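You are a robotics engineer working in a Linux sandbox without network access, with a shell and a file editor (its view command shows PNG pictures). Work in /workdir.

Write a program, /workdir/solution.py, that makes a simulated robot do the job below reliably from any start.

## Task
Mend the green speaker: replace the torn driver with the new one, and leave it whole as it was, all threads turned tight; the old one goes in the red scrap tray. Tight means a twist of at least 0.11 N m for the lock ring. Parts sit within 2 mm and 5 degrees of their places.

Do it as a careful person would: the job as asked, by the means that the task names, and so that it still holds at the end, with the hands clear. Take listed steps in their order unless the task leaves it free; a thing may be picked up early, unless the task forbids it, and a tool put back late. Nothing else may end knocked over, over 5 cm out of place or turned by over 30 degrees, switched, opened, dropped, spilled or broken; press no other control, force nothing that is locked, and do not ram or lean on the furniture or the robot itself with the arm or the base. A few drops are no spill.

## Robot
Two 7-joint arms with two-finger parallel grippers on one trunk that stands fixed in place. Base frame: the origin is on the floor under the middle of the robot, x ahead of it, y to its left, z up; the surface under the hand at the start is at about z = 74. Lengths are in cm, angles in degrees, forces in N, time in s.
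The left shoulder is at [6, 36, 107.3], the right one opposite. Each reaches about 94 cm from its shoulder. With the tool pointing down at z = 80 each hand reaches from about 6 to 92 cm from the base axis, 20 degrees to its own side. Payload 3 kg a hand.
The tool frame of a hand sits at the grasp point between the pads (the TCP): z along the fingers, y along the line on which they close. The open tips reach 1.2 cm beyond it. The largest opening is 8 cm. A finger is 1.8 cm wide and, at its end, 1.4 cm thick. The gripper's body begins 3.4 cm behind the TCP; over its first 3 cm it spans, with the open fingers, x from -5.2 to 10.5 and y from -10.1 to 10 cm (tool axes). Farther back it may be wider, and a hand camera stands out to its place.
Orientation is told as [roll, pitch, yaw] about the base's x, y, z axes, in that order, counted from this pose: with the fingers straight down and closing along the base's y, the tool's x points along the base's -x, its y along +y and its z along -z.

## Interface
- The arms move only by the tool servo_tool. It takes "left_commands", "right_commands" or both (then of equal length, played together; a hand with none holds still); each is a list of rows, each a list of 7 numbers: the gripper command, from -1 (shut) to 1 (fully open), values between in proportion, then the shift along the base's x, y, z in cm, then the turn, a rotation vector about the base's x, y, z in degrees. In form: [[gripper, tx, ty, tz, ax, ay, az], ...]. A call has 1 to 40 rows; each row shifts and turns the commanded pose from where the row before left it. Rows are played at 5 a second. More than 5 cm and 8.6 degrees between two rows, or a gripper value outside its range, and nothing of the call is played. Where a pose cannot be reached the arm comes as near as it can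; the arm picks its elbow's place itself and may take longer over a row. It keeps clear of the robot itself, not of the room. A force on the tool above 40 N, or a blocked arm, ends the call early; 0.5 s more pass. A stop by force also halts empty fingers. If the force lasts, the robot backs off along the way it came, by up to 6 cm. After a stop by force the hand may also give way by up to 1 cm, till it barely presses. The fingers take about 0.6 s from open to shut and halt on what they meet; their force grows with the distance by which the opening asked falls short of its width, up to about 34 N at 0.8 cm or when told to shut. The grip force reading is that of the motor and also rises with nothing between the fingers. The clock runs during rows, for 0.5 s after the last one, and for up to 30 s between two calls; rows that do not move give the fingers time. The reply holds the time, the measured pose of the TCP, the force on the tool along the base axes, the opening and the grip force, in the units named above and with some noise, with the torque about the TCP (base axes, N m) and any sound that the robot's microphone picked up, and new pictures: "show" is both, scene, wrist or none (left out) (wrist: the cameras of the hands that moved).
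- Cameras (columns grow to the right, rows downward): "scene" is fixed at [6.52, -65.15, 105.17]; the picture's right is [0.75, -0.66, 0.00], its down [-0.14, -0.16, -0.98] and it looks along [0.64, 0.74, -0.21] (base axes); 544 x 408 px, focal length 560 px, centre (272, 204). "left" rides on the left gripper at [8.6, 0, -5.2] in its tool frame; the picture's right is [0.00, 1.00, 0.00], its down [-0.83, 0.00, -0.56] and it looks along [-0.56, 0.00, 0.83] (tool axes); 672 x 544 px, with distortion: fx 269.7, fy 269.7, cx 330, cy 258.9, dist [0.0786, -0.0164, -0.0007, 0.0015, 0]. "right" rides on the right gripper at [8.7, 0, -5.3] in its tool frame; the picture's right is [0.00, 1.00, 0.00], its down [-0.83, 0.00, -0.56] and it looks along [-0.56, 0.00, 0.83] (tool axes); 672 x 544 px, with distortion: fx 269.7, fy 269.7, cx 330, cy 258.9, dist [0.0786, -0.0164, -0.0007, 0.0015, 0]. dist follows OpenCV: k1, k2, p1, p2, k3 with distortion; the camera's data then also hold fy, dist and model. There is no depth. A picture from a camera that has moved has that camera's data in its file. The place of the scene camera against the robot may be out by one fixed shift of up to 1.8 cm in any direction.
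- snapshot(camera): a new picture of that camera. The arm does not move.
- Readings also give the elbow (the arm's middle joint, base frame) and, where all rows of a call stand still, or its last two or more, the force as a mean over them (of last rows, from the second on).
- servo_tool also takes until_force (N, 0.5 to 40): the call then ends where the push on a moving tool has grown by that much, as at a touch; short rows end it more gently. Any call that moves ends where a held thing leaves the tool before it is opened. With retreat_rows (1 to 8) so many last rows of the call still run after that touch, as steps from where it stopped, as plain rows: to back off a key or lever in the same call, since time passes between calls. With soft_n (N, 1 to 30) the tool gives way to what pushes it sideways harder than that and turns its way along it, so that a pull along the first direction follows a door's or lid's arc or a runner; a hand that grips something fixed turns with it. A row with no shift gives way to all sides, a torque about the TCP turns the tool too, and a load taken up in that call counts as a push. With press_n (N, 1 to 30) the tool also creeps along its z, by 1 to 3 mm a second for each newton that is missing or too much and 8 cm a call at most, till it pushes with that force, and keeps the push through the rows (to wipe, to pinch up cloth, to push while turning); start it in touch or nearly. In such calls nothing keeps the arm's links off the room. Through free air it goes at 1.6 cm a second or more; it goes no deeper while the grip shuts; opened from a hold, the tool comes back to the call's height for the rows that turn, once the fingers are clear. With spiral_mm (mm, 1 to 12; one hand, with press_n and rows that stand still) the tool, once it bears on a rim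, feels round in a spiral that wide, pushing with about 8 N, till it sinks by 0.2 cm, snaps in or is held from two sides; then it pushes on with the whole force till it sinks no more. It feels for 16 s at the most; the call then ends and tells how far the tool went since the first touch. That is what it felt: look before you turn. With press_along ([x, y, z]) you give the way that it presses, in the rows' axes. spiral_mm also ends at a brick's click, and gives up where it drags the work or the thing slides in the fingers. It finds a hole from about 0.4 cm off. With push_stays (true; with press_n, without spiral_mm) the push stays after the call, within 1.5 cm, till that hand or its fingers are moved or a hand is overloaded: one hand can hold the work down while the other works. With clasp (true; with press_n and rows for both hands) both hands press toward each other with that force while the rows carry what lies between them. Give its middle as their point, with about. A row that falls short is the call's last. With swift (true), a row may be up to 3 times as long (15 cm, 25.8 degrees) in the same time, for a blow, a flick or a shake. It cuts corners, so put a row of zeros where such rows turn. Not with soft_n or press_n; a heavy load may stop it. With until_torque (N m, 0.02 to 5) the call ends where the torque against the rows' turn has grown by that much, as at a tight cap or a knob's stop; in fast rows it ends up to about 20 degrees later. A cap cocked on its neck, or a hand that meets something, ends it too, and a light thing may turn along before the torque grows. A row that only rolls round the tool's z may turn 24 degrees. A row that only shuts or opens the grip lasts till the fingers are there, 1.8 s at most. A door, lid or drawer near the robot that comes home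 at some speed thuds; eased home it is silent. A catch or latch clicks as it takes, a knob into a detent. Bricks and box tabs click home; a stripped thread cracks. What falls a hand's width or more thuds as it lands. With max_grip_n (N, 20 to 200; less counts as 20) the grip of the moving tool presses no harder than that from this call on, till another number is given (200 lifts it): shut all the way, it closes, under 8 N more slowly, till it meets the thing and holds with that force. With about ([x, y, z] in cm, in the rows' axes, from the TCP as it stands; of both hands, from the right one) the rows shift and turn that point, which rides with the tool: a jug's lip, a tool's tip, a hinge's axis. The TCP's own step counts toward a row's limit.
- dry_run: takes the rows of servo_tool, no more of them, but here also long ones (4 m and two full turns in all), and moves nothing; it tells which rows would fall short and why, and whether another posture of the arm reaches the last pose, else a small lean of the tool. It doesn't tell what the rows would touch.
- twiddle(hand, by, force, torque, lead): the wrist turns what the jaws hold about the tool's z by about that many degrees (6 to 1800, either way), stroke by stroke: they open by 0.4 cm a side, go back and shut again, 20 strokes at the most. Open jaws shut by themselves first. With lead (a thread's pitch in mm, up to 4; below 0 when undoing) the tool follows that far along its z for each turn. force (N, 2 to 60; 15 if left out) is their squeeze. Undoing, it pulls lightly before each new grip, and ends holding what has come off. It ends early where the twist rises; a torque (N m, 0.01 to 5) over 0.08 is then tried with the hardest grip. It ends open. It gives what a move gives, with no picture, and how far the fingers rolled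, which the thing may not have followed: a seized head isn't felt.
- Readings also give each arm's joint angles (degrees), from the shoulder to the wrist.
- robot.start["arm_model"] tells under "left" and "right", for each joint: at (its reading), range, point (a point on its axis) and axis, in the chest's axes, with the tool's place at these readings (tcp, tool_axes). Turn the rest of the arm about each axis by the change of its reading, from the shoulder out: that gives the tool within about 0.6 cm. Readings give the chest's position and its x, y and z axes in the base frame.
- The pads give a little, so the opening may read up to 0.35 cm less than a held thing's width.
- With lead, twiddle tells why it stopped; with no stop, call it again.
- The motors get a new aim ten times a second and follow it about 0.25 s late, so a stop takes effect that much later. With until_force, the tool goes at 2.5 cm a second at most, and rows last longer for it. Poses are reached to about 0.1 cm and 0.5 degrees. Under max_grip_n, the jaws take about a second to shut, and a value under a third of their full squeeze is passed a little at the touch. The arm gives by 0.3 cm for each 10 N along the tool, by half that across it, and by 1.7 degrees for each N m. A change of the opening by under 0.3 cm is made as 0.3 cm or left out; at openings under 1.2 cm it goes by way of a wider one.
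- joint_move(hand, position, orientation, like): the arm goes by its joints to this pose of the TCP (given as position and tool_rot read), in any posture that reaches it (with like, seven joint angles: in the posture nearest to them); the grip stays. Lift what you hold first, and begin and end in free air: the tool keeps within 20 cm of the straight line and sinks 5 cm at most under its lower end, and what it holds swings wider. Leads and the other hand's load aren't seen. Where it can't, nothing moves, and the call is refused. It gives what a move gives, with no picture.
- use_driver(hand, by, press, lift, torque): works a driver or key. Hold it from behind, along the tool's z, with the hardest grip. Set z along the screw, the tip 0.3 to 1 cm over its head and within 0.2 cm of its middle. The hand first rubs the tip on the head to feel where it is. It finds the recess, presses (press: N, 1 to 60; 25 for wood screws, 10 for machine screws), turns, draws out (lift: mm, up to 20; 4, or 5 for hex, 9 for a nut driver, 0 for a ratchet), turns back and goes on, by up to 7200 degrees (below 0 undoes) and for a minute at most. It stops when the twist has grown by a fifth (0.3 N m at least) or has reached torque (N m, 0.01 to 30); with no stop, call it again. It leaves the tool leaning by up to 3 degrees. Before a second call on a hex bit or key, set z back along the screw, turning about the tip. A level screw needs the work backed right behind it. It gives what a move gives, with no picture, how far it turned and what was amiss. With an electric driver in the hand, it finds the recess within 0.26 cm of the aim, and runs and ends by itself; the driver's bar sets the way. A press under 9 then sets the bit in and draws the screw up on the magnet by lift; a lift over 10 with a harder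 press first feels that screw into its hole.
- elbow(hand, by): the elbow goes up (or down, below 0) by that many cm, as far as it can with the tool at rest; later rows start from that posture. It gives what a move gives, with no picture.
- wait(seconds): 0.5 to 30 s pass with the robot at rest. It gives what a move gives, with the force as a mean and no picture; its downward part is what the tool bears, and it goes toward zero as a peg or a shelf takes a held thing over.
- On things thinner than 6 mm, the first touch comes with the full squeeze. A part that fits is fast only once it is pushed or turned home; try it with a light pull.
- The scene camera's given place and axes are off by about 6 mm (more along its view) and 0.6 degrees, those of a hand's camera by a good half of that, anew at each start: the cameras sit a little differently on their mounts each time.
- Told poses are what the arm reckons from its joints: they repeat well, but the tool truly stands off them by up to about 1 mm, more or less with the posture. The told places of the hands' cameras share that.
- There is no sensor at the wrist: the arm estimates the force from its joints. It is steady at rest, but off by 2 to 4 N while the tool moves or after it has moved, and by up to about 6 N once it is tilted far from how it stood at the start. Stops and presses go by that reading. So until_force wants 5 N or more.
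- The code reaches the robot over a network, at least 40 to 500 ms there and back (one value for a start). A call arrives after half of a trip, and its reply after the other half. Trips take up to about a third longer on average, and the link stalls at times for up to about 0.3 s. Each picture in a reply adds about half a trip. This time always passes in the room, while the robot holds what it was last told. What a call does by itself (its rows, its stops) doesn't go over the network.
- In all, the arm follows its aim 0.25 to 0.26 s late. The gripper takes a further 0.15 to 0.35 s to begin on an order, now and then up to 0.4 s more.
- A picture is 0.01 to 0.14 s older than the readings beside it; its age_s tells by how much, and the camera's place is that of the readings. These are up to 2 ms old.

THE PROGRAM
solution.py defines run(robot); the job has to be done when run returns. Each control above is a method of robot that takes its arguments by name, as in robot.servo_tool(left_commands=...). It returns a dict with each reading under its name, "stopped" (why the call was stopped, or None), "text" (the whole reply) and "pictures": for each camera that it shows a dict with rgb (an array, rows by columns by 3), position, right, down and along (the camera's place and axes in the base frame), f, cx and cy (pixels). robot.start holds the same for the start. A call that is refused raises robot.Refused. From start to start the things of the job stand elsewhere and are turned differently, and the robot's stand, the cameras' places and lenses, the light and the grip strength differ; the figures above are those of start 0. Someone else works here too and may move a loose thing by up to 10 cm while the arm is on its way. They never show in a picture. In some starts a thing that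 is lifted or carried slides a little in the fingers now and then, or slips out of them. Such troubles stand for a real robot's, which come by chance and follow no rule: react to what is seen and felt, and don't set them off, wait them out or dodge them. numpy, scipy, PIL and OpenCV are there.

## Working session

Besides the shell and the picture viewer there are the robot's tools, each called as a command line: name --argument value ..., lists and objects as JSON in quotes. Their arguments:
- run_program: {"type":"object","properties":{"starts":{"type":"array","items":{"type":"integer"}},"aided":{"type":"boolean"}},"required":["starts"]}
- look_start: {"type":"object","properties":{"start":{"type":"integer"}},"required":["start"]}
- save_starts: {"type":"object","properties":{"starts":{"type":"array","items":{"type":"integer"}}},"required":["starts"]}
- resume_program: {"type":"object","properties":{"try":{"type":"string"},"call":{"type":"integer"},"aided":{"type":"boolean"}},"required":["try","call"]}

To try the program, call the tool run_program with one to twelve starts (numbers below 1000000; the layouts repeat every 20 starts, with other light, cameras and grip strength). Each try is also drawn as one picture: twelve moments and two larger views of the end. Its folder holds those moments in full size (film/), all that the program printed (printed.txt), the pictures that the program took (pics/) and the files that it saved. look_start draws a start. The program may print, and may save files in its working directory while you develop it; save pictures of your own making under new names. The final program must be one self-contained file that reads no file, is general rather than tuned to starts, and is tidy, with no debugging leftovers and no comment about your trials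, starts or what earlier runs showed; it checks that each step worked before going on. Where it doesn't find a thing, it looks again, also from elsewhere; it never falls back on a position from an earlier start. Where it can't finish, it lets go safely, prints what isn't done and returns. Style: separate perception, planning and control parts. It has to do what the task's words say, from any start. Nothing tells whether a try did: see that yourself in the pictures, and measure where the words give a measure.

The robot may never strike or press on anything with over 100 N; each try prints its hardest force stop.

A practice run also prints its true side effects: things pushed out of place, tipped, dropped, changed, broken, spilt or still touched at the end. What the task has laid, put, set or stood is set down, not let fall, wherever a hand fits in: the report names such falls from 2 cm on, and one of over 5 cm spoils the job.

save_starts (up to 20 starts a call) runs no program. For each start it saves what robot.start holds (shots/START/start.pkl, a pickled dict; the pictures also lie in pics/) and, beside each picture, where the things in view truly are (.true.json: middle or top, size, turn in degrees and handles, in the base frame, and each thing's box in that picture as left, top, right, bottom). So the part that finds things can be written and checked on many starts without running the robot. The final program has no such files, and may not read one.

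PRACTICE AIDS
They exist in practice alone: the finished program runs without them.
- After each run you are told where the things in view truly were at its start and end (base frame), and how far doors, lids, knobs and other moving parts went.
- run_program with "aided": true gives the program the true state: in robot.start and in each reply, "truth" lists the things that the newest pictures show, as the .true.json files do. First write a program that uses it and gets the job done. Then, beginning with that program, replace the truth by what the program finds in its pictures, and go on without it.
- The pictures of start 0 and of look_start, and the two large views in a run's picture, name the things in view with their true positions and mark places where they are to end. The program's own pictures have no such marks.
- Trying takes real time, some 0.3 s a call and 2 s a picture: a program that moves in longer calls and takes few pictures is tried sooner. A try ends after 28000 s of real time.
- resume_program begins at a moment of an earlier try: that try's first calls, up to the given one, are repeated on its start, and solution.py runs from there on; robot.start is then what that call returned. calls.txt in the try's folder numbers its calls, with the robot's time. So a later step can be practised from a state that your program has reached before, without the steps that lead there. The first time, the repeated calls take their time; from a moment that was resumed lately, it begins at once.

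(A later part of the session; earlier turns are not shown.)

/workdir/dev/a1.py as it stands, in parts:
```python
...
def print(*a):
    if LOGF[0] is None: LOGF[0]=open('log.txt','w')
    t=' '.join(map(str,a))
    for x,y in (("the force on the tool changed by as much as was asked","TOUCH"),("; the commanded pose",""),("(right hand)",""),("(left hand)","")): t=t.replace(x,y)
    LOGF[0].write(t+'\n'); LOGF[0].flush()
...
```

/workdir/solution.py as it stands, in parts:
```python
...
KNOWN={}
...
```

```bash
cd /workdir && for r in 017 018 019 020 021; do echo "### $r"; cut -c1-150 runs/${r}_start0/printed.txt | head -16; done; for d in runs/026_start* runs/027_start{6,10,13}; do echo $d; grep -e 'T peel' $d/log.txt | cut -c12-100; done
```

```text
### 017
go [64.5, -7.94, 81.88] [-0.3, 0.0, 0.0] F [0.1, 0.8, -1.2] w 5.55 0.0
grip [64.49, -7.93, 81.88] [-0.4, 0.0, 0.0] F [0.0, 0.7, -1.1] w 1.82 0.0
go [64.54, -6.5, 81.02] [0.3, 0.1, 0.0] F [0.8, -1.0, -0.3] w 1.82 0.2
 [64.62, -6.48, 80.44] [0.3, 0.1, 0.0] F [-0.5, -1.4, -2.1] w 1.82 0.0
      ["stopped in row 10 (right hand): the force on the tool changed by as much as was asked; the commanded pose now lies on the row's line, as far a
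   T w0 orange g [64.5, -8.0, 79.2] t0 z[79.0, 79.4] [3.8, 3.8]; torn dri [64.5, -8.0, 77.9] t0 z[76.6, 79.2] 
go [64.54, -6.55, 80.55] [0.4, 0.1, 0.0] F [1.1, 1.1, -0.2] w 1.82 0.0
grip [64.51, -6.51, 80.53] [0.4, 0.1, 0.0] F [2.4, 1.3, -0.1] w 0.46 34.3
   T w1 orange g [64.6, -8.1, 79.3] t1 z[79.0, 79.6] [3.8, 3.8]; torn dri [64.5, -8.0, 78.0] t1 z[76.6, 79.4] 
 [64.55, -6.53, 80.61] [3.1, 0.0, 0.0] F [-0.2, 0.3, -1.9] w 0.46 34.0
   T k1 orange g [64.6, -8.1, 79.3] t3 z[79.0, 79.7] [3.8, 3.8]; torn dri [64.6, -7.9, 78.0] t3 z[76.6, 79.4] 
 [64.56, -6.66, 80.74] [6.1, 0.1, 0.0] F [-0.4, 0.3, 0.2] w 0.46 34.6
   T k2 orange g [64.6, -8.1, 79.4] t6 z[79.0, 79.8] [3.8, 3.8]; torn dri [64.5, -7.9, 78.1] t4 z[76.6, 79.6] 
 [64.54, -6.72, 80.86] [8.8, 0.0, 0.0] F [2.2, 0.5, 2.1] w 0.46 34.0
   T k3 orange g [64.6, -8.1, 79.4] t8 z[79.0, 79.9] [3.8, 3.8]; torn dri [64.5, -7.9, 78.1] t6 z[76.6, 79.7] 
 [64.55, -6.8, 80.93] [12.1, -0.2, 0.0] F [0.3, 0.0, -0.7] w 0.46 33.8
### 018
== trial 0.0 12
 [64.5, -6.3, 80.43] [0.0, -0.3, 0.0] F [-0.7, 0.3, 0.5] w 1.63 0.1
      ["stopped in row 9 (right hand): the force on the tool changed by as much as was asked; the commanded pose now lies on the row's line, as far al
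grip [64.51, -6.29, 80.44] [0.0, -0.3, 0.0] F [-0.6, 0.3, 0.5] w 0.46 33.7
   T w1 orange g [64.5, -7.9, 79.2] t0 z[79.0, 79.4] [3.8, 3.8]; torn dri [64.5, -7.9, 77.9] t0 z[76.6, 79.3] 
 [64.49, -6.36, 80.53] [3.0, -0.2, 0.1] F [0.8, 0.7, 0.6] w 0.46 34.3
   T k1 orange g [64.5, -7.9, 79.3] t2 z[79.0, 79.5] [3.8, 3.8]; torn dri [64.5, -7.9, 78.0] t1 z[76.6, 79.3] 
 [64.5, -6.41, 80.65] [5.8, 0.1, 0.0] F [1.0, 0.6, -0.9] w 0.46 34.0
   T k2 orange g [64.5, -7.9, 79.3] t3 z[79.0, 79.7] [3.8, 3.8]; torn dri [64.5, -7.9, 78.0] t2 z[76.6, 79.4] 
 [64.54, -6.58, 80.74] [8.6, -0.1, 0.1] F [-0.9, 0.2, 1.1] w 0.46 34.6
   T k3 orange g [64.6, -8.0, 79.4] t5 z[79.0, 79.7] [3.8, 3.8]; torn dri [64.5, -8.0, 78.0] t3 z[76.6, 79.4] 
 [64.51, -6.57, 80.8] [11.7, 0.1, 0.1] F [1.5, 1.6, 1.0] w 0.46 34.0
   T k4 orange g [64.5, -7.9, 79.4] t6 z[79.0, 79.8] [3.8, 3.8]; torn dri [64.5, -8.0, 77.9] t0 z[76.6, 79.3] 
go [64.52, -6.59, 82.22] [11.7, 0.1, 0.1] F [0.4, 0.4, -3.1] w 0.46 33.7
   T ky0 orange g [64.5, -7.9, 80.8] t7 z[80.4, 81.3] [3.8, 3.8]; torn dri [64.5, -8.0, 77.9] t0 z[76.6, 79.2] 
go [64.46, -6.27, 82.08] [0.3, -0.2, 0.0] F [-1.2, 0.3, -1.1] w 0.46 33.9
### 019
OK {'pre': 0, 'ang': 12, 'rate': 3, 'piv': 0.0, 'lift': 0.0, 'press': 0, 'grip': 200, 'dy': 0, 'dx': 0} 80.44 80.45 0.46 0.42 [64.6, -7.9, 80.5] 10 [6
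OK {'pre': 0, 'ang': 12, 'rate': 3, 'piv': 0.0, 'lift': 0.0, 'press': 0, 'grip': 200, 'dy': 0, 'dx': 0} 80.43 80.44 0.46 0.46 [64.5, -7.9, 80.5] 6 [64
OK {'pre': 0, 'ang': 12, 'rate': 3, 'piv': 0.0, 'lift': 0.0, 'press': 0, 'grip': 200, 'dy': 0, 'dx': 0} 80.43 80.44 0.46 0.42 [64.4, -7.9, 80.4] 10 [6
BOTH {'pre': 0, 'ang': 9, 'rate': 3, 'piv': 0.0, 'lift': 0.0, 'press': 0, 'grip': 200, 'dy': 0, 'dx': 0} 80.46 80.46 0.46 0.46 [64.5, -7.9, 80.5] 6 [6
OK {'pre': 0, 'ang': 9, 'rate': 3, 'piv': 0.0, 'lift': 0.0, 'press': 0, 'grip': 200, 'dy': 0, 'dx': 0} 80.41 80.43 0.46 0.46 [64.5, -7.9, 80.5] 5 [64.
OK {'pre': 0, 'ang': 9, 'rate': 3, 'piv': 0.0, 'lift': 0.0, 'press': 0, 'grip': 200, 'dy': 0, 'dx': 0} 80.43 80.44 0.46 0.46 [64.5, -7.8, 80.5] 4 [64.
OK {'pre': 0, 'ang': 9, 'rate': 3, 'piv': 0.5, 'lift': 0.0, 'press': 0, 'grip': 200, 'dy': 0, 'dx': 0} 80.41 80.43 0.46 0.46 [64.5, -7.9, 80.5] 4 [64.
OK {'pre': 0, 'ang': 9, 'rate': 3, 'piv': 0.5, 'lift': 0.0, 'press': 0, 'grip': 200, 'dy': 0, 'dx': 0} 80.43 80.44 0.46 0.46 [64.5, -7.8, 80.4] 4 [64.
OK {'pre': 0, 'ang': 9, 'rate': 3, 'piv': 0.5, 'lift': 0.0, 'press': 0, 'grip': 200, 'dy': 0, 'dx': 0} 80.44 80.45 0.46 0.46 [64.6, -7.9, 80.4] 4 [64.
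LOST {'pre': 0, 'ang': 12, 'rate': 3, 'piv': 0.0, 'lift': 0.0, 'press': 0, 'grip': 20, 'dy': 0, 'dx': 0} 80.44 80.45 0.49 0.0 [64.5, -7.9, 79.2] 0 [64
LOST {'pre': 0, 'ang': 12, 'rate': 3, 'piv': 0.0, 'lift': 0.0, 'press': 0, 'grip': 20, 'dy': 0, 'dx': 0} 80.42 80.43 0.46 0.0 [64.5, -7.9, 79.2] 0 [64
OK {'pre': 0, 'ang': 12, 'rate': 3, 'piv': 0.0, 'lift': 0.0, 'press': 0, 'grip': 20, 'dy': 0, 'dx': 0} 80.44 80.46 0.46 0.46 [64.5, -7.9, 80.5] 8 [64.
OK {'pre': 0, 'ang': 12, 'rate': 3, 'piv': 0.0, 'lift': 0.0, 'press': 0.15, 'grip': 200, 'dy': 0, 'dx': 0} 80.46 80.45 0.42 0.46 [64.5, -7.9, 80.4] 8 
LOST {'pre': 0, 'ang': 12, 'rate': 3, 'piv': 0.0, 'lift': 0.0, 'press': 0.15, 'grip': 200, 'dy': 0, 'dx': 0} 80.7 80.6 0.0 0.0 [64.5, -7.9, 79.2] 0 [6
OK {'pre': 0, 'ang': 12, 'rate': 3, 'piv': 0.0, 'lift': 0.0, 'press': 0.15, 'grip': 200, 'dy': 0, 'dx': 0} 80.43 80.42 0.42 0.42 [64.5, -7.9, 80.3] 10
BOTH {'pre': -8, 'ang': 9, 'rate': 3, 'piv': 0.0, 'lift': 0.0, 'press': 0, 'grip': 200, 'dy': 0, 'dx': 0} 80.29 80.38 0.42 0.42 [64.5, -8.1, 80.6] 9 [
### 020
BOTH (0, 9, 3, 0.9, 0.0, 0, 200, 0, 0) 80.44 80.45 0.46 0.42 [64.6, -7.9, 80.3] 8 [64.5, -7.8, 78.9] 4
OK (0, 9, 3, 0.9, 0.0, 0, 200, 0, 0) 80.44 80.45 0.42 0.42 [64.6, -7.9, 80.3] 6 [64.5, -7.9, 77.9] 0
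OK (0, 9, 3, 0.9, 0.0, 0, 200, 0, 0) 80.43 80.43 0.46 0.46 [64.6, -7.9, 80.4] 4 [64.5, -7.9, 77.9] 0
BOTH (0, 7, 3, 0.9, 0.0, 0, 200, 0, 0) 80.42 80.44 0.46 0.46 [64.6, -7.9, 80.4] 3 [64.5, -7.9, 79.0] 1
BOTH (0, 7, 3, 0.9, 0.0, 0, 200, 0, 0) 80.44 80.44 0.46 0.46 [64.5, -7.9, 80.4] 3 [64.5, -7.9, 79.0] 1
OK (0, 9, 3, 0.5, 0.0, 0, 200, 0.15, 0) 80.44 80.45 0.46 0.42 [64.6, -7.7, 80.4] 6 [64.5, -8.0, 77.9] 0
not reset 80.82
### 021
grip [68.76, -24.01, 75.65] [0.5, -0.1, 0.1] F [0.1, -0.9, -1.0] w 4.52 34.1
go [68.66, -24.04, 82.62] [0.5, -0.1, 0.1] F [0.2, 1.1, -0.8] w 4.52 33.7
go [64.52, -7.97, 82.58] [0.5, -0.1, 0.1] F [-0.9, -0.8, -0.7] w 4.52 34.1
   T r0 lock rin [64.3, -8.0, 81.7] t0 z[80.9, 82.5] 
 [64.53, -8.04, 80.59] [0.4, -0.1, 0.1] F [1.4, 2.4, -1.1] w 4.52 34.5
      ["stopped in row 14 (right hand): the force on the tool changed by as much as was asked; the commanded pose now lies on the row's line, as far a
   T r1 lock rin [64.4, -8.0, 79.7] t2 z[78.9, 80.6] 
tw [64.43, -8.04, 80.35] [0.5, -0.1, 0.0] F [-1.9, -1.0, -0.7] w 6.92 0.0
      ['fingers rolled: 360.0', 'strokes: 4']
[0.21, 0.01, -0.03]
   T t0 lock rin [64.9, -8.0, 79.4] t22 z[77.6, 81.3] 
tw [64.46, -8.03, 80.36] [0.4, 0.1, -0.5] F [-1.7, -1.1, -0.6] w 6.73 0.0
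      ['fingers rolled: 360.0', 'strokes: 4']
[0.25, 0.02, -0.18]
   T t1 lock rin [64.9, -8.0, 79.5] t22 z[77.6, 81.4] 
tw [64.44, -8.02, 80.29] [0.6, 0.1, -0.9] F [0.1, -0.5, -1.7] w 6.73 0.0
runs/026_start1
runs/026_start2
runs/026_start3
runs/026_start4
runs/027_start6
 orange ga [59.6, 7.0, 80.5] y-85 t10; torn driv [59.6, 7.2, 79.1] y-86 t6
 orange ga [59.6, 7.0, 80.7] y-83 t10; torn driv [59.6, 7.0, 77.9] y-84 t0
runs/027_start10
 orange ga [64.5, -3.0, 80.4] y-86 t9; torn driv [64.5, -2.9, 77.9] y-86 t0
runs/027_start13
 orange ga [64.5, -8.0, 80.5] y-90 t9; torn driv [64.5, -7.9, 77.9] y-90 t0grep: runs/026_start1/log.txt: No such file or directory
grep: runs/026_start2/log.txt: No such file or directory
grep: runs/026_start3/log.txt: No such file or directory
grep: runs/026_start4/log.txt: No such file or directory
```

```bash
cd /workdir && ls runs/027_start10/*.pkl | xargs -n1 basename | tr '\n' ' '; cat dev/mont.py; python3 dev/mont.py ov 3 0.8 - runs/027_start10/0[1-6]*.pkl
```

```text
01_ov0.pkl 02_ov1.pkl 03_cal0.pkl 04_cal1.pkl 05_cal2.pkl 06_cal3.pkl 07_cal4.pkl 08_held_grille0.pkl 09_lift_grille.pkl 10_carry_grille.pkl 11_parked_grille.pkl 12_ring0.pkl 13_ring180.pkl 14_held_ring0.pkl 15_lift_ring.pkl 16_carry_ring.pkl 17_parked_ring.pkl 18_gasket0.pkl 19_peel.pkl 20_lift_gasket.pkl 21_carry_gasket.pkl 22_parked_gasket.pkl 23_over_torn_driver.pkl 24_near_torn_driver.pkl 25_held_torn_driver.pkl 26_lift_torn.pkl 27_carry_torn.pkl 28_parked_torn.pkl 29_empty.pkl 30_over_new_driver.pkl 31_near_new_driver.pkl 32_held_new_driver.pkl 33_lift_new.pkl 34_carry_new.pkl 35_seated_new.pkl 36_over_gasket.pkl 37_held_gasket.pkl 38_carry_gasket2.pkl 39_seated_gasket.pkl 40_pressed_gasket.pkl 41_over_lock_ring.pkl 42_near_lock_ring.pkl 43_held_lock_ring.pkl 44_carry_ring2.pkl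 45_set_ring.pkl 46_tight.pkl 47_over_green_grille.pkl 48_near_green_grille.pkl 49_held_green_grille.pkl 50_carry_grille2.pkl 51_set_grille.pkl 52_end.pkl import sys,pickle,cv2,numpy as np
def load(p):
    if p.endswith('.png'): return cv2.imread(p)
    o=pickle.load(open(p,'rb')); pic=list(o['pictures'].values())[0]
    return np.ascontiguousarray(pic['rgb'][...,::-1])
if __name__=='__main__':
    # out cols scale crop files...
    out,cols,sc,crop=sys.argv[1],int(sys.argv[2]),float(sys.argv[3]),sys.argv[4]
    ims=[]
    for p in sys.argv[5:]:
        im=load(p)
        if crop!='-':
            x0,y0,x1,y1=map(int,crop.split(',')); im=im[y0:y1,x0:x1]
        im=cv2.resize(im,None,fx=sc,fy=sc,interpolation=cv2.INTER_CUBIC if sc>1 else cv2.INTER_AREA)
        cv2.putText(im,'/'.join(p.split('/')[-2:])[:-4],(5,18),0,0.55,(0,255,255),1)
        ims.append(im)
    H=max(i.shape[0] for i in ims); W=max(i.shape[1] for i in ims)
    ims=[np.pad(i,((0,H-i.shape[0]),(0,W-i.shape[1]),(0,0))) for i in ims]
    while len(ims)%cols: ims.append(ims[0]*0)
    cv2.imwrite(out,np.vstack([np.hstack(ims[i:i+cols]) for i in range(0,len(ims),cols)]))Traceback (most recent call last):
  File "/workdir/dev/mont.py", line 20, in <module>
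    cv2.imwrite(out,np.vstack([np.hstack(ims[i:i+cols]) for i in range(0,len(ims),cols)]))
    ~~~~~~~~~~~^^^^^^^^^^^^^^^^^^^^^^^^^^^^^^^^^^^^^^^^^^^^^^^^^^^^^^^^^^^^^^^^^^^^^^^^^^^
cv2.error: OpenCV(4.12.0) /io/opencv/modules/imgcodecs/src/loadsave.cpp:1051: error: (-2:Unspecified error) could not find a writer for the specified extension in function 'imwrite_'
```

```bash
cd /workdir && cat > dev/base.py <<'EOF'
import numpy as np, cv2, pickle
from scipy.spatial.transform import Rotation as Rot
LOGF=[None]
def log(*a):
    if LOGF[0] is None: LOGF[0]=open('log.txt','w')
    t=' '.join(map(str,a))
    for x,y in (("the force on the tool changed by as much as was asked","TOUCH"),("; the commanded pose",""),("(right hand)",""),("(left hand)","")): t=t.replace(x,y)
    LOGF[0].write(t+'\n'); LOGF[0].flush()
SH={'right':np.array([6,-36,107.3]),'left':np.array([6,36,107.3])}
def rot(e): return Rot.from_rotvec([e[0],e[1],0],degrees=True)*Rot.from_euler('z',e[2],degrees=True)
def unrot(R):
    z=R.apply([0,0,1.]); ax=np.cross([0,0,1.],z); s=np.linalg.norm(ax)
    v=ax/s*np.degrees(np.arctan2(s,z[2])) if s>1e-9 else np.zeros(3)
    return np.array([v[0],v[1],(Rot.from_rotvec(-v,degrees=True)*R).as_rotvec(degrees=True)[2]])
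class Arm:
    def __init__(s,robot,hand):
        s.r=robot; s.h=hand; s.g=1.0; s.sync(robot.start)
    def sync(s,o):
        s.last=o; s.p=np.array(o[s.h+'_position'],float); e=unrot(Rot.from_euler('xyz',o[s.h+'_tool_rot'],degrees=True))
        J=o[s.h+'_joint angles']; az=np.degrees(np.arctan2(*(s.p-SH[s.h])[1::-1]))
        guess=(az-J[6]) if s.h=='right' else (az+J[6])
        e[2]+=360*np.round((guess-e[2])/360); s.e=e
        s.w=o[s.h+'_grip_width']; s.F=np.array(o[s.h+'_force']); s.M=np.array(o[s.h+'_moment'])
    def log(s,tag):
        o=s.last
        ex=[l[:130] for l in o['text'].split('\n') if not l.startswith(('left_','right_','time','chest','stops so','right joints','left joints'))]
        log(f"{o['time']:.0f}",tag,s.p.tolist(),np.round(s.e).astype(int).tolist(),'F',s.F.tolist(),'w',s.w,o[s.h+'_gripper_force'],ex or '')
    def rows(s,rows,**k):
        o=s.r.servo_tool(**{s.h+'_commands':[[s.g]+list(map(float,r)) for r in rows]},**k); s.sync(o)
        if ('reach' in o['text'] or 'passed its limit' in o['text']): s.log('  !')
        return o
    def go(s,p=None,r=None,step=3.,still=1,**k):
        p=s.p if p is None else np.array(p,float); e=s.e if r is None else np.array(r,float)
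        d=p-s.p; n=int(max(1,np.ceil(np.linalg.norm(d)/step),np.ceil(np.linalg.norm(e-s.e)/8)))
        Rs=[rot(s.e+(e-s.e)*i/n) for i in range(n+1)]
        rows=[[*(d/n),*np.degrees((Rs[i+1]*Rs[i].inv()).as_rotvec())] for i in range(n)]+[[0]*6]*still
        while rows:
            o=s.rows(rows[:40],**k); rows=rows[40:]
            if o['stopped']: break
        return o
    def settle(s,p,tol=0.045,n=4):
        for i in range(n):
            d=np.array(p)-s.p
            if (np.linalg.norm(d[:2])<tol and abs(d[2])<0.08) or np.linalg.norm(d)>1: break
            s.rows([[*d,0,0,0],[0]*6])
    def grip(s,w,**k):
        s.g=float(np.clip(w/4-1,-1,1)); return s.rows([[0]*6]*2,**k)
    def touch(s,dz,f=6,step=0.12):
        n=int(np.ceil(dz/step)); return s.rows([[0,0,-dz/n,0,0,0]]*n,until_force=f)
    def travel(s,p,r,zs=85):
        z=max(zs,p[2])
        if s.p[2]<z-0.3: s.go([s.p[0],s.p[1],z])
        s.go([p[0],p[1],z],r)
        if p[2]<z: s.go(p,r)
N=[0]; KNOWN={}
def snap(a,name=None,show=()):
    o=a.r.snapshot(camera=a.h)
    if name: N[0]+=1; pickle.dump(dict(o),open(f'{N[0]:02d}_{name}.pkl','wb'))
    T={t['name']:t for t in o['truth']}; KNOWN.update(T)
    if show: log('     T',name,'; '.join(f"{k[:9]} {t['centre']} y{t['yaw']:.0f} t{t['tilt']}" for k,t in T.items() if any(q in k for q in show)))
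    return T
def pos(n): return np.array(KNOWN[n]['centre'])
def opening(robot):
    """aided: grille and ring off"""
    a=Arm(robot,'right'); l=Arm(robot,'left')
    l.go([40,48,108],[0,0,0],step=4); a.sync(l.last)
    a.go([56,-8,102],[0,0,0],step=4); snap(a)
    S=pos('green grille')[:2]; P=lambda x,y,z:np.array([S[0]+x,S[1]+y,z])
    a.go(P(0,0,85)); snap(a)
    nd=pos('new driver')[:2]-S if 'new driver' in KNOWN else np.array([10,0])
    spots=[q for q in [(-10.5,0),(-10.5,9),(-10.5,-9),(-2,-15),(-10.5,-17),(6,-15)] if np.linalg.norm(np.array(q)-nd)>8.5]
    gs,rs,ks=spots[:3]
    for k in range(3):
        a.go(P(0,0,79.4)); a.settle(P(0,0,79.4)); a.grip(0)
        for i in range(6):
            o=a.rows([[0,0,0.15,0,0,0]]*2+[[0]*6]*2)
            if 'pop' in o['text']: break
        a.go(P(0,0,83.5)); a.go(P(*gs,83.5)); a.go(P(*gs,76.6)); a.touch(1.6); a.grip(8); a.go(a.p+[0,0,8]); a.go(P(0,0,84)); snap(a)
        if np.linalg.norm(pos('green grille')[:2]-S)>5: break
    a.grip(6.2); a.go(P(0,0,79.9)); a.settle(P(0,0,79.9)); a.grip(0)
    for i in range(3):
        o=robot.twiddle(hand='right',by=-1000,force=20,lead=-2); a.sync(o)
        if 'come off' in o['text']: break
    a.g=-1; a.grip(0,max_grip_n=200); a.go(a.p+[0,0,2.2],step=0.5); a.go(None,[0,0,0])
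    return a,l,S,P,gs,rs,ks
EOF
cat > dev/g1.py <<'EOF'
def trial(a,P,kind,ang,piv,shift,dy,dx,pz=0,rate=3.0,press=0):
    a.go(P(dx,1.65+dy,81.1),[0,0,0]); a.settle(P(dx,1.65+dy,81.1)); a.touch(1.2,5,0.1); z0=a.p[2]
    a.grip(0); w0=a.w; z1=a.p[2]
    n=int(np.ceil(ang/rate))
    rows=[[0,shift/n,pz/n,ang/n,0,0]]*n
    if kind=='back': rows+=[[0,0,0.25,-ang/4,0,0]]*4+[[0,0,.2,0,0,0]]
    else: rows+=[[0,0,0.3,0,0,0]]*4
    o=a.rows(rows,about=[0,-1.5+piv,-1.2]); st=(o['stopped'] or '')[:60] if isinstance(o['stopped'],str) else o['stopped']
    row=[l for l in o['text'].split('\n') if l.startswith('stopped')]
    w1=a.w; T=snap(a); G=KNOWN['orange gasket']; D=KNOWN['torn driver']
    held=w1>0.25 and G['centre'][2]>79.9
    res='OK' if held and D['centre'][2]<78.05 else 'BOTH' if held else 'LOST'
    log('R',res,kind,ang,piv,shift,pz,round(dy,2),round(dx,2),'|',z0,z1,w0,w1,np.round(np.array(G['centre'])-P(0,0,0),1).tolist(),G['tilt'],D['centre'][2],D['tilt'],row[0][11:50] if row else '')
    if held:
        a.go(P(dx,1.65+dy,81.9),[0,0,0]); snap(a); d=P(0,0,0)-pos('orange gasket'); d[2]=0
        a.go(a.p+d+[0,0,-0.8]); a.touch(1.0,5,0.1)
    a.grip(1.9); a.go(a.p+[0,0,1.0])
    for k in range(3):
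        snap(a); G=KNOWN['orange gasket']; c=pos('orange gasket')
        if c[2]<79.25 and G['tilt']<1 and np.linalg.norm((c-P(0,0,0))[:2])<0.15: return True
        if c[2]<79 or c[2]>79.8 or KNOWN['torn driver']['tilt']>3: return False
        off=np.linalg.norm((c-P(0,0,0))[:2])
        if off>0.12 or k==1:
            for yaw in (0,90):
                a.grip(6); a.go(P(0,0,82),[0,0,yaw]); a.go(P(0,0,80.25)); a.settle(P(0,0,80.25)); a.grip(3.9); a.grip(3.6);a.grip(5); a.go(P(0,0,81.5))
        a.grip(2.4); a.go(P(0,0,81.4),[0,0,0]); a.touch(1.2,10,0.1); a.go(a.p+[0,0,1]); a.grip(1.9)
    return False
def run(robot):
    a,l,S,P,gs,rs,ks=opening(robot)
    a.go(P(*rs,a.p[2])); a.go(P(*rs,76.8)); a.touch(1.6); a.grip(6.2); a.go(a.p+[0,0,7]); a.grip(1.9); a.go(P(0,1.65,83),[0,0,0])
    rng=np.random.default_rng(int(abs(S[0]*100+S[1]*7+robot.start['right_position'][0]*1000)))
    V=[('crow',8,0,0,0),('crow',11,0,0,0),('crow',14,0,0,0),('crow',8,0.5,0,0),('crow',11,0.5,0,0),('back',11,0,0,0),('back',14,0,0,0),('crow',11,0,-0.3,0),('crow',11,0,0.3,0),
       ('crow',24,-2.0,0,0),('crow',24,-1.0,0,0),('crow',18,-0.7,0,0)]
    for rep in range(3):
        for i in rng.permutation(len(V)):
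            k,ang,piv,sh,pz=V[i]
            if not trial(a,P,k,ang,piv,sh,rng.normal(0,0.03),rng.normal(0,0.03),pz): log('no reset'); return
EOF
cat dev/base.py dev/g1.py > solution.py
```

```text
(no output)
```

run_program --starts '[5,7,8,9,11,6]' --aided true

```text
start 5: the program ran to its end; ended at 992 s after 637 calls; force stops 0; side effects: none; picture: runs/028_start5/film.png
truly, at the start (base frame, cm): new driver middle [61.1, -24.0, 75.3], turned 161.0 degrees; green grille middle [59.5, -8.0, 79.0], turned -90.0 degrees; scrap top [67.5, 9.0, 74.4], turned -90.0 degrees; red plug middle [58.0, 15.6, 74.5], turned -180.0 degrees; red plug middle [54.0, 16.0, 74.5], turned -180.0 degrees; red audio lead middle [58.0, 31.0, 74.2]; red audio lead middle [54.0, 31.4, 74.2]; red plug middle [50.0, 15.2, 74.5], turned -180.0 degrees; red audio lead middle [50.0, 30.6, 74.2]; red scrap tray middle [67.5, 9.0, 75.5], turned -90.0 degrees; red plug middle [58.0, 46.4, 74.5], turned 0.0 degrees; red plug middle [54.0, 46.8, 74.5], turned 0.0 degrees; red plug middle [50.0, 46.0, 74.5], turned 0.0 degrees; slim white plug middle [56.0, 51.8, 74.4], turned -180.0 degrees; slim white plug middle [52.0, 51.4, 74.4], turned -180.0 degrees; slim white plug middle [48.0, 52.0, 74.4], turned -180.0 degrees
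truly, at the end (base frame, cm): new driver middle [61.1, -24.0, 75.3], turned 161.0 degrees; orange gasket middle [59.5, -7.9, 79.2], turned -38.0 degrees; lock ring middle [49.1, 0.9, 74.8], turned 90.0 degrees; green grille middle [49.0, -8.0, 75.1], turned -90.0 degrees; torn driver middle [59.5, -7.9, 77.9], turned -51.0 degrees; scrap top [67.5, 9.0, 74.4], turned -90.0 degrees; red scrap tray middle [67.5, 9.0, 75.5], turned -90.0 degrees; red plug middle [58.0, 15.6, 74.5], turned -180.0 degrees; red plug middle [54.0, 16.0, 74.5], turned -180.0 degrees; red plug middle [50.0, 15.2, 74.5], turned -180.0 degrees; leaflet middle [93.9, -0.3, 87.3], turned -98.0 degrees; slim white plug middle [48.0, 52.0, 74.4], turned -180.0 degrees; red plug middle [50.0, 46.0, 74.5], turned 0.0 degrees; slim white plug middle [52.0, 51.4, 74.4], turned -180.0 degrees; red plug middle [54.0, 46.8, 74.5], turned 0.0 degrees; slim white plug middle [56.0, 51.8, 74.4], turned -180.0 degrees

start 7: the program ran to its end; ended at 939 s after 649 calls; force stops 0; side effects: none; picture: runs/028_start7/film.png
truly, at the start (base frame, cm): new driver middle [75.8, -0.1, 75.3], turned -116.0 degrees; green grille middle [64.5, -3.0, 79.0], turned -90.0 degrees; scrap top [72.5, 14.0, 74.4], turned -90.0 degrees; red plug middle [55.0, 20.2, 74.5], turned -180.0 degrees; red plug middle [59.0, 21.0, 74.5], turned -180.0 degrees; red plug middle [63.0, 20.6, 74.5], turned -180.0 degrees; red audio lead middle [55.0, 35.6, 74.2]; red audio lead middle [59.0, 36.4, 74.2]; red audio lead middle [63.0, 36.0, 74.2]; red scrap tray middle [72.5, 14.0, 75.5], turned -90.0 degrees; red plug middle [55.0, 51.0, 74.5], turned 0.0 degrees; red plug middle [59.0, 51.8,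 74.5], turned 0.0 degrees; red plug middle [63.0, 51.4, 74.5], turned 0.0 degrees; slim white plug middle [57.0, 56.4, 74.4], turned -180.0 degrees
truly, at the end (base frame, cm): new driver middle [75.8, -0.1, 75.3], turned -116.0 degrees; orange gasket middle [64.5, -2.9, 79.2], turned -144.0 degrees; lock ring middle [54.0, 6.0, 74.8], turned 90.0 degrees; green grille middle [54.0, -2.9, 75.1], turned -90.0 degrees; torn driver middle [64.5, -3.0, 77.9], turned -152.0 degrees; scrap top [72.5, 14.0, 74.4], turned -90.0 degrees; red scrap tray middle [72.5, 14.0, 75.5], turned -90.0 degrees; red plug middle [63.0, 20.6, 74.5], turned -180.0 degrees; red plug middle [59.0, 21.0, 74.5], turned -180.0 degrees; red plug middle [55.0, 20.2, 74.5], turned -180.0 degrees; leaflet middle [97.7, -2.0, 87.3], turned -83.0 degrees; red plug middle [55.0, 51.0, 74.5], turned 0.0 degrees; slim white plug middle [53.0, 57.0, 74.4], turned -180.0 degrees; slim white plug middle [57.0, 56.4, 74.4], turned -180.0 degrees; red plug middle [59.0, 51.8, 74.5], turned 0.0 degrees; red audio lead middle [55.0, 35.6, 74.2]

start 8: the program ran to its end; ended at 1267 s after 794 calls; force stops 0; side effects: none; picture: runs/028_start8/film.png
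truly, at the start (base frame, cm): new driver middle [78.7, -11.8, 75.3], turned -67.0 degrees; green grille middle [69.5, -3.0, 79.0], turned -90.0 degrees; scrap top [77.5, 14.0, 74.4], turned -90.0 degrees; red plug middle [68.0, 20.6, 74.5], turned -180.0 degrees; red plug middle [64.0, 21.0, 74.5], turned -180.0 degrees; red plug middle [60.0, 20.2, 74.5], turned -180.0 degrees; red scrap tray middle [77.5, 14.0, 75.5], turned -90.0 degrees; red audio lead middle [68.0, 36.0, 74.2]; red audio lead middle [64.0, 36.4, 74.2]; red audio lead middle [60.0, 35.6, 74.2]
truly, at the end (base frame, cm): new driver middle [78.7, -11.8, 75.3], turned -67.0 degrees; orange gasket middle [69.6, -3.0, 79.2], turned -75.0 degrees; lock ring middle [59.1, 6.0, 74.8], turned 90.0 degrees; green grille middle [59.0, -2.9, 75.1], turned -90.0 degrees; torn driver middle [69.5, -3.0, 77.9], turned -82.0 degrees; scrap top [77.5, 14.0, 74.4], turned -90.0 degrees; red scrap tray middle [77.5, 14.0, 75.5], turned -90.0 degrees; red plug middle [68.0, 20.6, 74.5], turned -180.0 degrees; red plug middle [64.0, 21.0, 74.5], turned -180.0 degrees; red plug middle [60.0, 20.2, 74.5], turned -180.0 degrees; leaflet middle [103.4, 1.9, 87.3], turned -94.0 degrees; red plug middle [60.0, 51.0, 74.5], turned 0.0 degrees; slim white plug middle [58.0, 57.0, 74.4], turned -180.0 degrees; red audio lead middle [68.0, 36.0, 74.2]; red audio lead middle [60.0, 35.6, 74.2]; red audio lead middle [64.0, 36.4, 74.2]

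start 9: the program ran to its end; ended at 192 s after 83 calls; force stops 0; side effects: none; picture: runs/028_start9/film.png
truly, at the start (base frame, cm): new driver middle [61.1, -18.7, 75.3], turned 45.0 degrees; green grille middle [64.5, -8.0, 79.0], turned -90.0 degrees; scrap top [72.5, 9.0, 74.4], turned -90.0 degrees; red plug middle [63.0, 15.6, 74.5], turned -180.0 degrees; red audio lead middle [63.0, 31.0, 74.2]; red plug middle [59.0, 16.0, 74.5], turned -180.0 degrees; red audio lead middle [59.0, 31.4, 74.2]; red audio lead middle [55.0, 30.6, 74.2]; red plug middle [55.0, 15.2, 74.5], turned -180.0 degrees; red scrap tray middle [72.5, 9.0, 75.5], turned -90.0 degrees; red plug middle [63.0, 46.4, 74.5], turned 0.0 degrees; red plug middle [59.0, 46.8, 74.5], turned 0.0 degrees; red plug middle [55.0, 46.0, 74.5], turned 0.0 degrees; slim white plug middle [61.0, 51.8, 74.4], turned -180.0 degrees; slim white plug middle [57.0, 51.4, 74.4], turned -180.0 degrees; slim white plug middle [53.0, 52.0, 74.4], turned -180.0 degrees
truly, at the end (base frame, cm): new driver middle [61.1, -18.7, 75.3], turned 45.0 degrees; orange gasket middle [64.5, -8.0, 79.3], turned -89.0 degrees; lock ring middle [64.5, -8.0, 79.3], turned -19.0 degrees; green grille middle [54.1, -7.9, 75.1], turned -90.0 degrees; torn driver middle [64.5, -8.0, 77.9], turned -89.0 degrees; scrap top [72.5, 9.0, 74.4], turned -90.0 degrees; red scrap tray middle [72.5, 9.0, 75.5], turned -90.0 degrees; red plug middle [63.0, 15.6, 74.5], turned -180.0 degrees; red plug middle [59.0, 16.0, 74.5], turned -180.0 degrees; red plug middle [55.0, 15.2, 74.5], turned -180.0 degrees; leaflet middle [93.6, -0.7, 87.3], turned -77.0 degrees; slim white plug middle [53.0, 52.0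, 74.4], turned -180.0 degrees; red plug middle [55.0, 46.0, 74.5], turned 0.0 degrees; slim white plug middle [57.0, 51.4, 74.4], turned -180.0 degrees; red plug middle [59.0, 46.8, 74.5], turned 0.0 degrees; red audio lead middle [63.0, 31.0, 74.2]

start 11: the program ran to its end; ended at 944 s after 650 calls; force stops 0; side effects: none; picture: runs/028_start11/film.png
truly, at the start (base frame, cm): new driver middle [63.7, -24.8, 75.3], turned 80.0 degrees; green grille middle [64.5, -13.0, 79.0], turned -90.0 degrees; scrap top [72.5, 4.0, 74.4], turned -90.0 degrees; red plug middle [59.0, 11.0, 74.5], turned 180.0 degrees; red plug middle [63.0, 10.6, 74.5], turned 180.0 degrees; red plug middle [55.0, 10.2, 74.5], turned 180.0 degrees; red audio lead middle [59.0, 26.4, 74.2]; red audio lead middle [63.0, 26.0, 74.2]; red audio lead middle [55.0, 25.6, 74.2]; red scrap tray middle [72.5, 4.0, 75.5], turned -90.0 degrees; red plug middle [55.0, 41.0, 74.5], turned 0.0 degrees; red plug middle [63.0, 41.4, 74.5], turned 0.0 degrees; red plug middle [59.0, 41.8, 74.5], turned 0.0 degrees
truly, at the end (base frame, cm): new driver middle [63.7, -24.8, 75.3], turned 80.0 degrees; orange gasket middle [64.6, -13.0, 79.2], turned -106.0 degrees; lock ring middle [54.0, -4.0, 74.8], turned 90.0 degrees; green grille middle [54.0, -12.9, 75.1], turned -90.0 degrees; torn driver middle [64.5, -13.0, 77.9], turned -132.0 degrees; scrap top [72.5, 4.0, 74.4], turned -90.0 degrees; red scrap tray middle [72.5, 4.0, 75.5], turned -90.0 degrees; red plug middle [63.0, 10.6, 74.5], turned 180.0 degrees; red plug middle [59.0, 11.0, 74.5], turned 180.0 degrees; red plug middle [55.0, 10.2, 74.5], turned 180.0 degrees; leaflet middle [99.6, -10.8, 87.3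], turned -108.0 degrees; slim white plug middle [53.0, 47.0, 74.4], turned 180.0 degrees; red plug middle [55.0, 41.0, 74.5], turned 0.0 degrees; slim white plug middle [57.0, 46.4, 74.4], turned 180.0 degrees; red plug middle [59.0, 41.8, 74.5], turned 0.0 degrees; slim white plug middle [61.0, 46.8, 74.4], turned 180.0 degrees

start 6: the program ran to its end; ended at 997 s after 759 calls; force stops 0; side effects: none; picture: runs/028_start6/film.png
truly, at the start (base frame, cm): new driver middle [63.4, -9.2, 75.3], turned 41.0 degrees; green grille middle [59.5, 7.0, 79.0], turned -90.0 degrees; scrap top [67.5, 24.0, 74.4], turned -90.0 degrees; red plug middle [50.0, 30.2, 74.5], turned -180.0 degrees; red plug middle [54.0, 31.0, 74.5], turned -180.0 degrees; red plug middle [58.0, 30.6, 74.5], turned -180.0 degrees; red scrap tray middle [67.5, 24.0, 75.5], turned -90.0 degrees; red audio lead middle [50.0, 45.6, 74.2]; red audio lead middle [54.0, 46.4, 74.2]; red audio lead middle [58.0, 46.0, 74.2]; small red speaker middle [66.0, -58.5, 77.3], turned -94.0 degrees
truly, at the end (base frame, cm): new driver middle [63.4, -9.2, 75.3], turned 41.0 degrees; orange gasket middle [59.6, 7.0, 79.2], turned -81.0 degrees; lock ring middle [49.1, 16.0, 74.8], turned 90.0 degrees; green grille middle [49.1, 7.0, 75.1], turned -90.0 degrees; torn driver middle [59.5, 7.0, 77.9], turned -82.0 degrees; scrap top [67.5, 24.0, 74.4], turned -90.0 degrees; red scrap tray middle [67.5, 24.0, 75.5], turned -90.0 degrees; red plug middle [58.0, 30.6, 74.5], turned -180.0 degrees; red plug middle [54.0, 31.0, 74.5], turned -180.0 degrees; red plug middle [50.0, 30.2, 74.5], turned -180.0 degrees; leaflet middle [90.8, 16.7, 87.3], turned -82.0 degrees;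 red audio lead middle [50.0, 45.6, 74.2]; red audio lead middle [54.0, 46.4, 74.2]; red plug middle [50.0, 61.0, 74.5], turned 0.0 degrees; red audio lead middle [58.0, 46.0, 74.2]; red plug middle [54.0, 61.8, 74.5], turned 0.0 degrees
```

```bash
cd /workdir && cat > dev/gstat.py <<'EOF'
import sys,glob,collections
T=collections.defaultdict(lambda:collections.defaultdict(str))
for d in sorted(glob.glob(f'runs/{sys.argv[1]}_start*')):
    s=d.split('start')[1]
    for l in open(d+'/log.txt'):
        w=l.split()
        if w[0]=='R': T[' '.join(w[2:7])][s]+=w[1][0]
        else: print(s,l[:150].strip())
ss=sorted({s for v in T.values() for s in v},key=int)
print(' '*24,*[f'{s:5}' for s in ss])
for k in sorted(T): print(f'{k:24}',*[f'{T[k][s]:5}' for s in ss])
EOF
python3 dev/gstat.py 028; grep -h -e 'R LOST' runs/028_start{11,8}/log.txt | cut -c1-150 | head -30; cat runs/028_start9/log.txt
```

```text
9 no reset
                         5     6     7     8     9     11   
back 11 0 0 0            BBB   BBB   BBB   BBB         BBL  
back 14 0 0 0            OLO   LOB   BLL   BOO         LLL  
crow 11 0 -0.3 0         BBB   BBB   BBB   BBB         BBB  
crow 11 0 0 0            LBL   BBB   LBB   BBB         LBO  
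crow 11 0 0.3 0          OLO   OLL   OLO   OOO         LLL  
crow 11 0.5 0 0          BBO   BBO   BBB   OOO         LOO  
crow 14 0 0 0            OOO   BOO   BOB   BLL         LLL  
crow 18 -0.7 0 0         BLB   BOO   OBB   OLO   B     LLL  
crow 24 -1.0 0 0         LLL   LOL   LLO   LOL         LLL  
crow 24 -2.0 0 0         BBB   OOB   OOO   BOO         OLO  
crow 8 0 0 0             BBB   BBB   BBB   BBB         BBB  
crow 8 0.5 0 0           BBB   BBB   BBB   BBB         BBO  
R LOST crow 14 0 0 0 0.03 0.04 | 80.53 80.53 0.45 0.0 [0.0, 0.1, 79.2] 0 77.9 0 row 7 : the held thing left
R LOST crow 11 0 0.3 0 -0.09 -0.03 | 80.54 80.55 0.45 0.0 [0.0, 0.1, 79.2] 1 77.9 0 row 7 : the held thing left
R LOST crow 11 0 0 0 0.0 -0.02 | 80.54 80.57 0.45 0.0 [0.3, 0.7, 79.3] 14 77.9 0 row 6 : the held thing left
R LOST crow 18 -0.7 0 0 -0.01 0.02 | 80.55 80.6 0.45 0.0 [0.0, 0.1, 79.2] 0 77.9 0 row 6 : the held thing left
R LOST back 14 0 0 0 0.02 0.03 | 80.54 80.56 0.45 0.0 [0.0, 0.1, 79.2] 0 77.9 0 row 6 : the held thing left
R LOST crow 24 -1.0 0 0 -0.01 -0.02 | 80.56 80.56 0.44 0.0 [0.0, 0.1, 79.2] 0 77.9 0 row 9 : the held thing left
R LOST crow 11 0.5 0 0 0.01 0.01 | 80.53 80.57 0.44 0.0 [0.0, 0.1, 79.2] 0 77.9 0 row 6 : the held thing left
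R LOST crow 14 0 0 0 -0.01 0.02 | 80.53 80.56 0.44 0.0 [0.0, 0.1, 79.2] 0 77.9 0 row 7 : the held thing left
R LOST crow 18 -0.7 0 0 -0.02 -0.0 | 80.54 80.55 0.45 0.0 [0.0, 0.1, 79.2] 0 77.9 0 row 7 : the held thing left
R LOST crow 24 -1.0 0 0 0.0 0.0 | 80.54 80.56 0.45 0.0 [0.0, 0.1, 79.3] 3 77.9 0 row 6 : the held thing left
R LOST crow 24 -2.0 0 0 0.04 0.0 | 80.57 80.6 0.45 0.0 [0.0, 0.1, 79.2] 1 77.9 0 row 4 : the held thing left
R LOST back 14 0 0 0 0.01 0.01 | 80.55 80.56 0.45 0.0 [0.1, 0.1, 79.3] 2 77.9 0 row 6 : the held thing left
R LOST crow 11 0 0.3 0 -0.0 -0.04 | 80.55 80.57 0.45 0.0 [0.0, 0.1, 79.2] 0 77.9 0 row 7 : the held thing left
R LOST crow 24 -1.0 0 0 0.05 0.02 | 80.56 80.58 0.45 0.0 [0.0, 0.1, 79.3] 1 77.9 0 row 7 : the held thing left
R LOST crow 14 0 0 0 -0.01 0.02 | 80.55 80.58 0.45 0.0 [-0.1, 0.1, 79.2] 0 77.9 0 row 6 : the held thing left
R LOST back 11 0 0 0 -0.01 -0.03 | 80.55 80.56 0.45 0.0 [-0.1, 0.1, 79.2] 0 77.9 0 row 6 : the held thing left
R LOST crow 18 -0.7 0 0 -0.05 -0.01 | 80.54 80.54 0.45 0.0 [-0.1, 0.1, 79.3] 2 77.9 0 row 8 : the held thing left
R LOST back 14 0 0 0 0.03 0.05 | 80.53 80.56 0.44 0.0 [0.0, 0.1, 79.2] 1 77.9 0 row 6 : the held thing left
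R LOST crow 11 0 0.3 0 0.02 0.04 | 80.53 80.55 0.44 0.0 [0.1, 0.1, 79.2] 1 77.9 0 row 7 : the held thing left
R LOST crow 24 -1.0 0 0 0.04 -0.02 | 80.43 80.45 0.47 0.0 [0.0, 0.1, 79.3] 3 77.9 0 row 10 : the held thing lef
R LOST crow 18 -0.7 0 0 0.01 0.03 | 80.44 80.46 0.43 0.0 [0.0, 0.1, 79.3] 2 77.9 0 row 8 : the held thing left
R LOST crow 14 0 0 0 0.0 0.04 | 80.43 80.44 0.43 0.0 [0.0, 0.1, 79.2] 0 77.9 0 row 8 : the held thing left
R LOST crow 14 0 0 0 -0.05 -0.03 | 80.45 80.46 0.43 0.0 [0.0, 0.0, 79.3] 2 77.9 0 row 7 : the held thing left
R LOST crow 24 -1.0 0 0 -0.05 -0.02 | 80.44 80.45 0.43 0.0 [0.1, 0.1, 79.2] 1 77.9 0 row 10 : the held thing lef
R BOTH crow 18 -0.7 0 0 -0.04 0.02 | 80.41 80.42 0.83 0.82 [0.1, -0.1, 80.6] 15 79.3 12 
no reset
```

```bash
cd /workdir && grep -v -e '^        LF' runs/010_start0/printed.txt | sed 's/M \[[^]]*\]//; s/r \[[^]]*\]//; s/\[3.8, 3.8, 0.4\]//; s/y-[0-9.]* //g' | cut -c1-140 | sed -n 10,50p; grep -v LF runs/015_start0/printed.txt | cut -c1-140 | sed -n 11,40p
```

```text
grip t 197.7 p [56.04, -7.97, 95.22]  F [0.0, -2.6, -0.9]  w 4.37 0.0
go t 199.1 p [56.04, -7.99, 94.94]  F [-0.5, -2.7, 4.4]  w 4.37 0.1
grip t 200.6 p [56.04, -7.96, 94.83]  F [1.2, -0.4, 2.9]  w 3.0 0.6
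   T l1 orange gasket [56.0, -7.9, 94.0] t2 z[93.7, 94.3] ; torn drive t3 z[91.1, 93.9] 
 t 202.2 p [56.04, -7.97, 94.84]  F [1.2, -0.2, 1.5]  w 2.96 0.6
grip t 203.7 p [56.08, -8.08, 94.82]  F [1.4, -2.4, -0.6]  w 4.33 0.1
go t 204.8 p [56.04, -7.99, 94.69]  F [0.4, -4.1, 1.9]  w 4.33 0.0
grip t 206.5 p [56.0, -7.92, 94.79]  F [0.1, -1.9, 1.0]  w 3.69 26.8
   T l2 orange gasket [56.0, -7.9, 93.8] t2 z[93.6, 94.1] ; torn drive t3 z[91.0, 93.9] 
 t 208.1 p [56.01, -7.94, 94.84]  F [0.1, -1.5, -0.8]  w 3.69 27.2
 t 209.4 p [56.0, -7.93, 94.82]  F [0.3, -1.3, -1.1]  w 3.69 26.7
   T p2_1 orange gasket [56.0, -7.9, 93.9] t2 z[93.6, 94.2] ; torn drive t3 z[91.1, 93.9] 
 t 211.2 p [55.93, -7.87, 94.93]  F [-0.2, -0.4, -0.4]  w 2.93 1.9
      ['stopped in row 3 (right hand): the held thing left the tool; the commanded pose is now the measured one']
   T q0 orange g [56.0, -8.0, 93.8] t1 z[93.5, 94.0] [3.8, 3.8]; torn dri [56.1, -8.0, 92.5] t1 z[91.1, 93.8] 
== trial 3.5
grip [56.04, -8.02, 95.06] [0.1, -0.1, 0.0] F [1.0, -2.1, 3.0] w 4.33 0.0
go [56.04, -7.98, 95.28] [0.0, -0.1, 0.0] F [1.4, -1.7, 0.0] w 4.33 0.0
go [56.08, -7.96, 95.08] [0.2, -0.2, 0.0] F [-0.2, -1.7, 2.2] w 4.33 0.0
grip [56.03, -7.97, 94.96] [-0.1, 0.1, 0.0] F [0.2, -1.9, 3.2] w 3.72 6.6
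   T l1 orange g [56.0, -7.9, 93.8] t1 z[93.5, 94.0] [3.8, 3.8]; torn dri [56.1, -7.9, 92.5] t1 z[91.1, 93.8] 
 [56.12, -7.92, 95.54] [-0.1, 0.1, 0.0] F [0.2, 2.5, -3.4] w 3.53 0.0
      ['stopped in row 7 (right hand): the held thing left the tool; the commanded pose is now the measured one']
   T p1 orange g [56.0, -8.0, 93.8] t0 z[93.6, 94.0] [3.8, 3.8]; torn dri [56.1, -8.0, 92.5] t1 z[91.2, 93.9] 
go [56.04, -7.98, 95.13] [-0.1, 0.1, 0.0] F [0.1, 0.7, 2.9] w 3.53 0.1
   T q1 orange g [56.0, -8.0, 93.8] t0 z[93.5, 94.0] [3.8, 3.8]; torn dri [56.0, -8.0, 92.4] t1 z[91.1, 93.8] 
== trial 3.3
grip [56.06, -8.04, 95.04] [0.2, 0.1, -0.1] F [-0.4, -1.5, 3.1] w 4.41 0.1
go [56.0, -8.01, 95.3] [-0.1, 0.2, -0.1] F [-0.5, -2.0, 0.0] w 4.41 0.1
go [56.03, -7.96, 95.08] [0.2, 0.0, 0.0] F [-1.4, -2.0, 4.3] w 4.41 0.1
grip [56.01, -7.99, 94.97] [0.0, 0.3, 0.1] F [0.9, 1.1, 3.1] w 3.69 16.6
   T l2 orange g [56.0, -8.0, 93.8] t1 z[93.5, 94.0] [3.8, 3.8]; torn dri [56.1, -7.9, 92.5] t0 z[91.1, 93.8] 
 [55.99, -7.9, 95.6] [0.0, 0.3, 0.1] F [-1.0, -0.6, 0.4] w 3.19 0.1
      ['stopped in row 7 (right hand): the held thing left the tool; the commanded pose is now the measured one']
   T p2 orange g [56.0, -8.0, 93.9] t2 z[93.6, 94.2] [3.8, 3.8]; torn dri [56.0, -8.0, 92.5] t1 z[91.2, 93.9] 
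go [56.1, -7.93, 95.11] [0.0, 0.3, 0.1] F [0.7, 0.3, 4.2] w 3.19 0.0
   T q2 orange g [56.1, -8.0, 93.7] t0 z[93.5, 93.9] [3.8, 3.8]; torn dri [56.1, -8.0, 92.4] t0 z[91.1, 93.8] 
== trial 3.5
grip [56.06, -8.05, 95.04] [0.2, 0.2, 0.0] F [0.5, -1.1, 1.3] w 4.37 0.0
go [55.98, -8.01, 95.23] [0.0, 0.4, 0.0] F [-0.7, -2.5, -1.7] w 4.37 0.1
go [56.08, -7.96, 95.11] [0.3, 0.2, 0.1] F [-1.3, -2.3, 1.6] w 4.37 0.1
grip [56.04, -7.96, 95.03] [0.3, 0.3, 0.1] F [-1.7, -1.3, 0.3] w 3.72 8.8
   T l3 orange g [56.1, -7.9, 93.8] t0 z[93.6, 94.0] [3.8, 3.8]; torn dri [56.1, -7.9, 92.5] t0 z[91.2, 93.9] 
 [56.04, -7.92, 95.51] [0.3, 0.2, 0.1] F [0.8, 2.0, 0.5] w 3.46 0.1
```

```bash
cd /workdir && python3 dev/mont.py view/a.png 3 1.6 190,220,470,500 runs/027_start10/{18_gasket0,19_peel,24_near_torn_driver,29_empty,35_seated_new,40_pressed_gasket}.pkl
```

```text
(no output)
```

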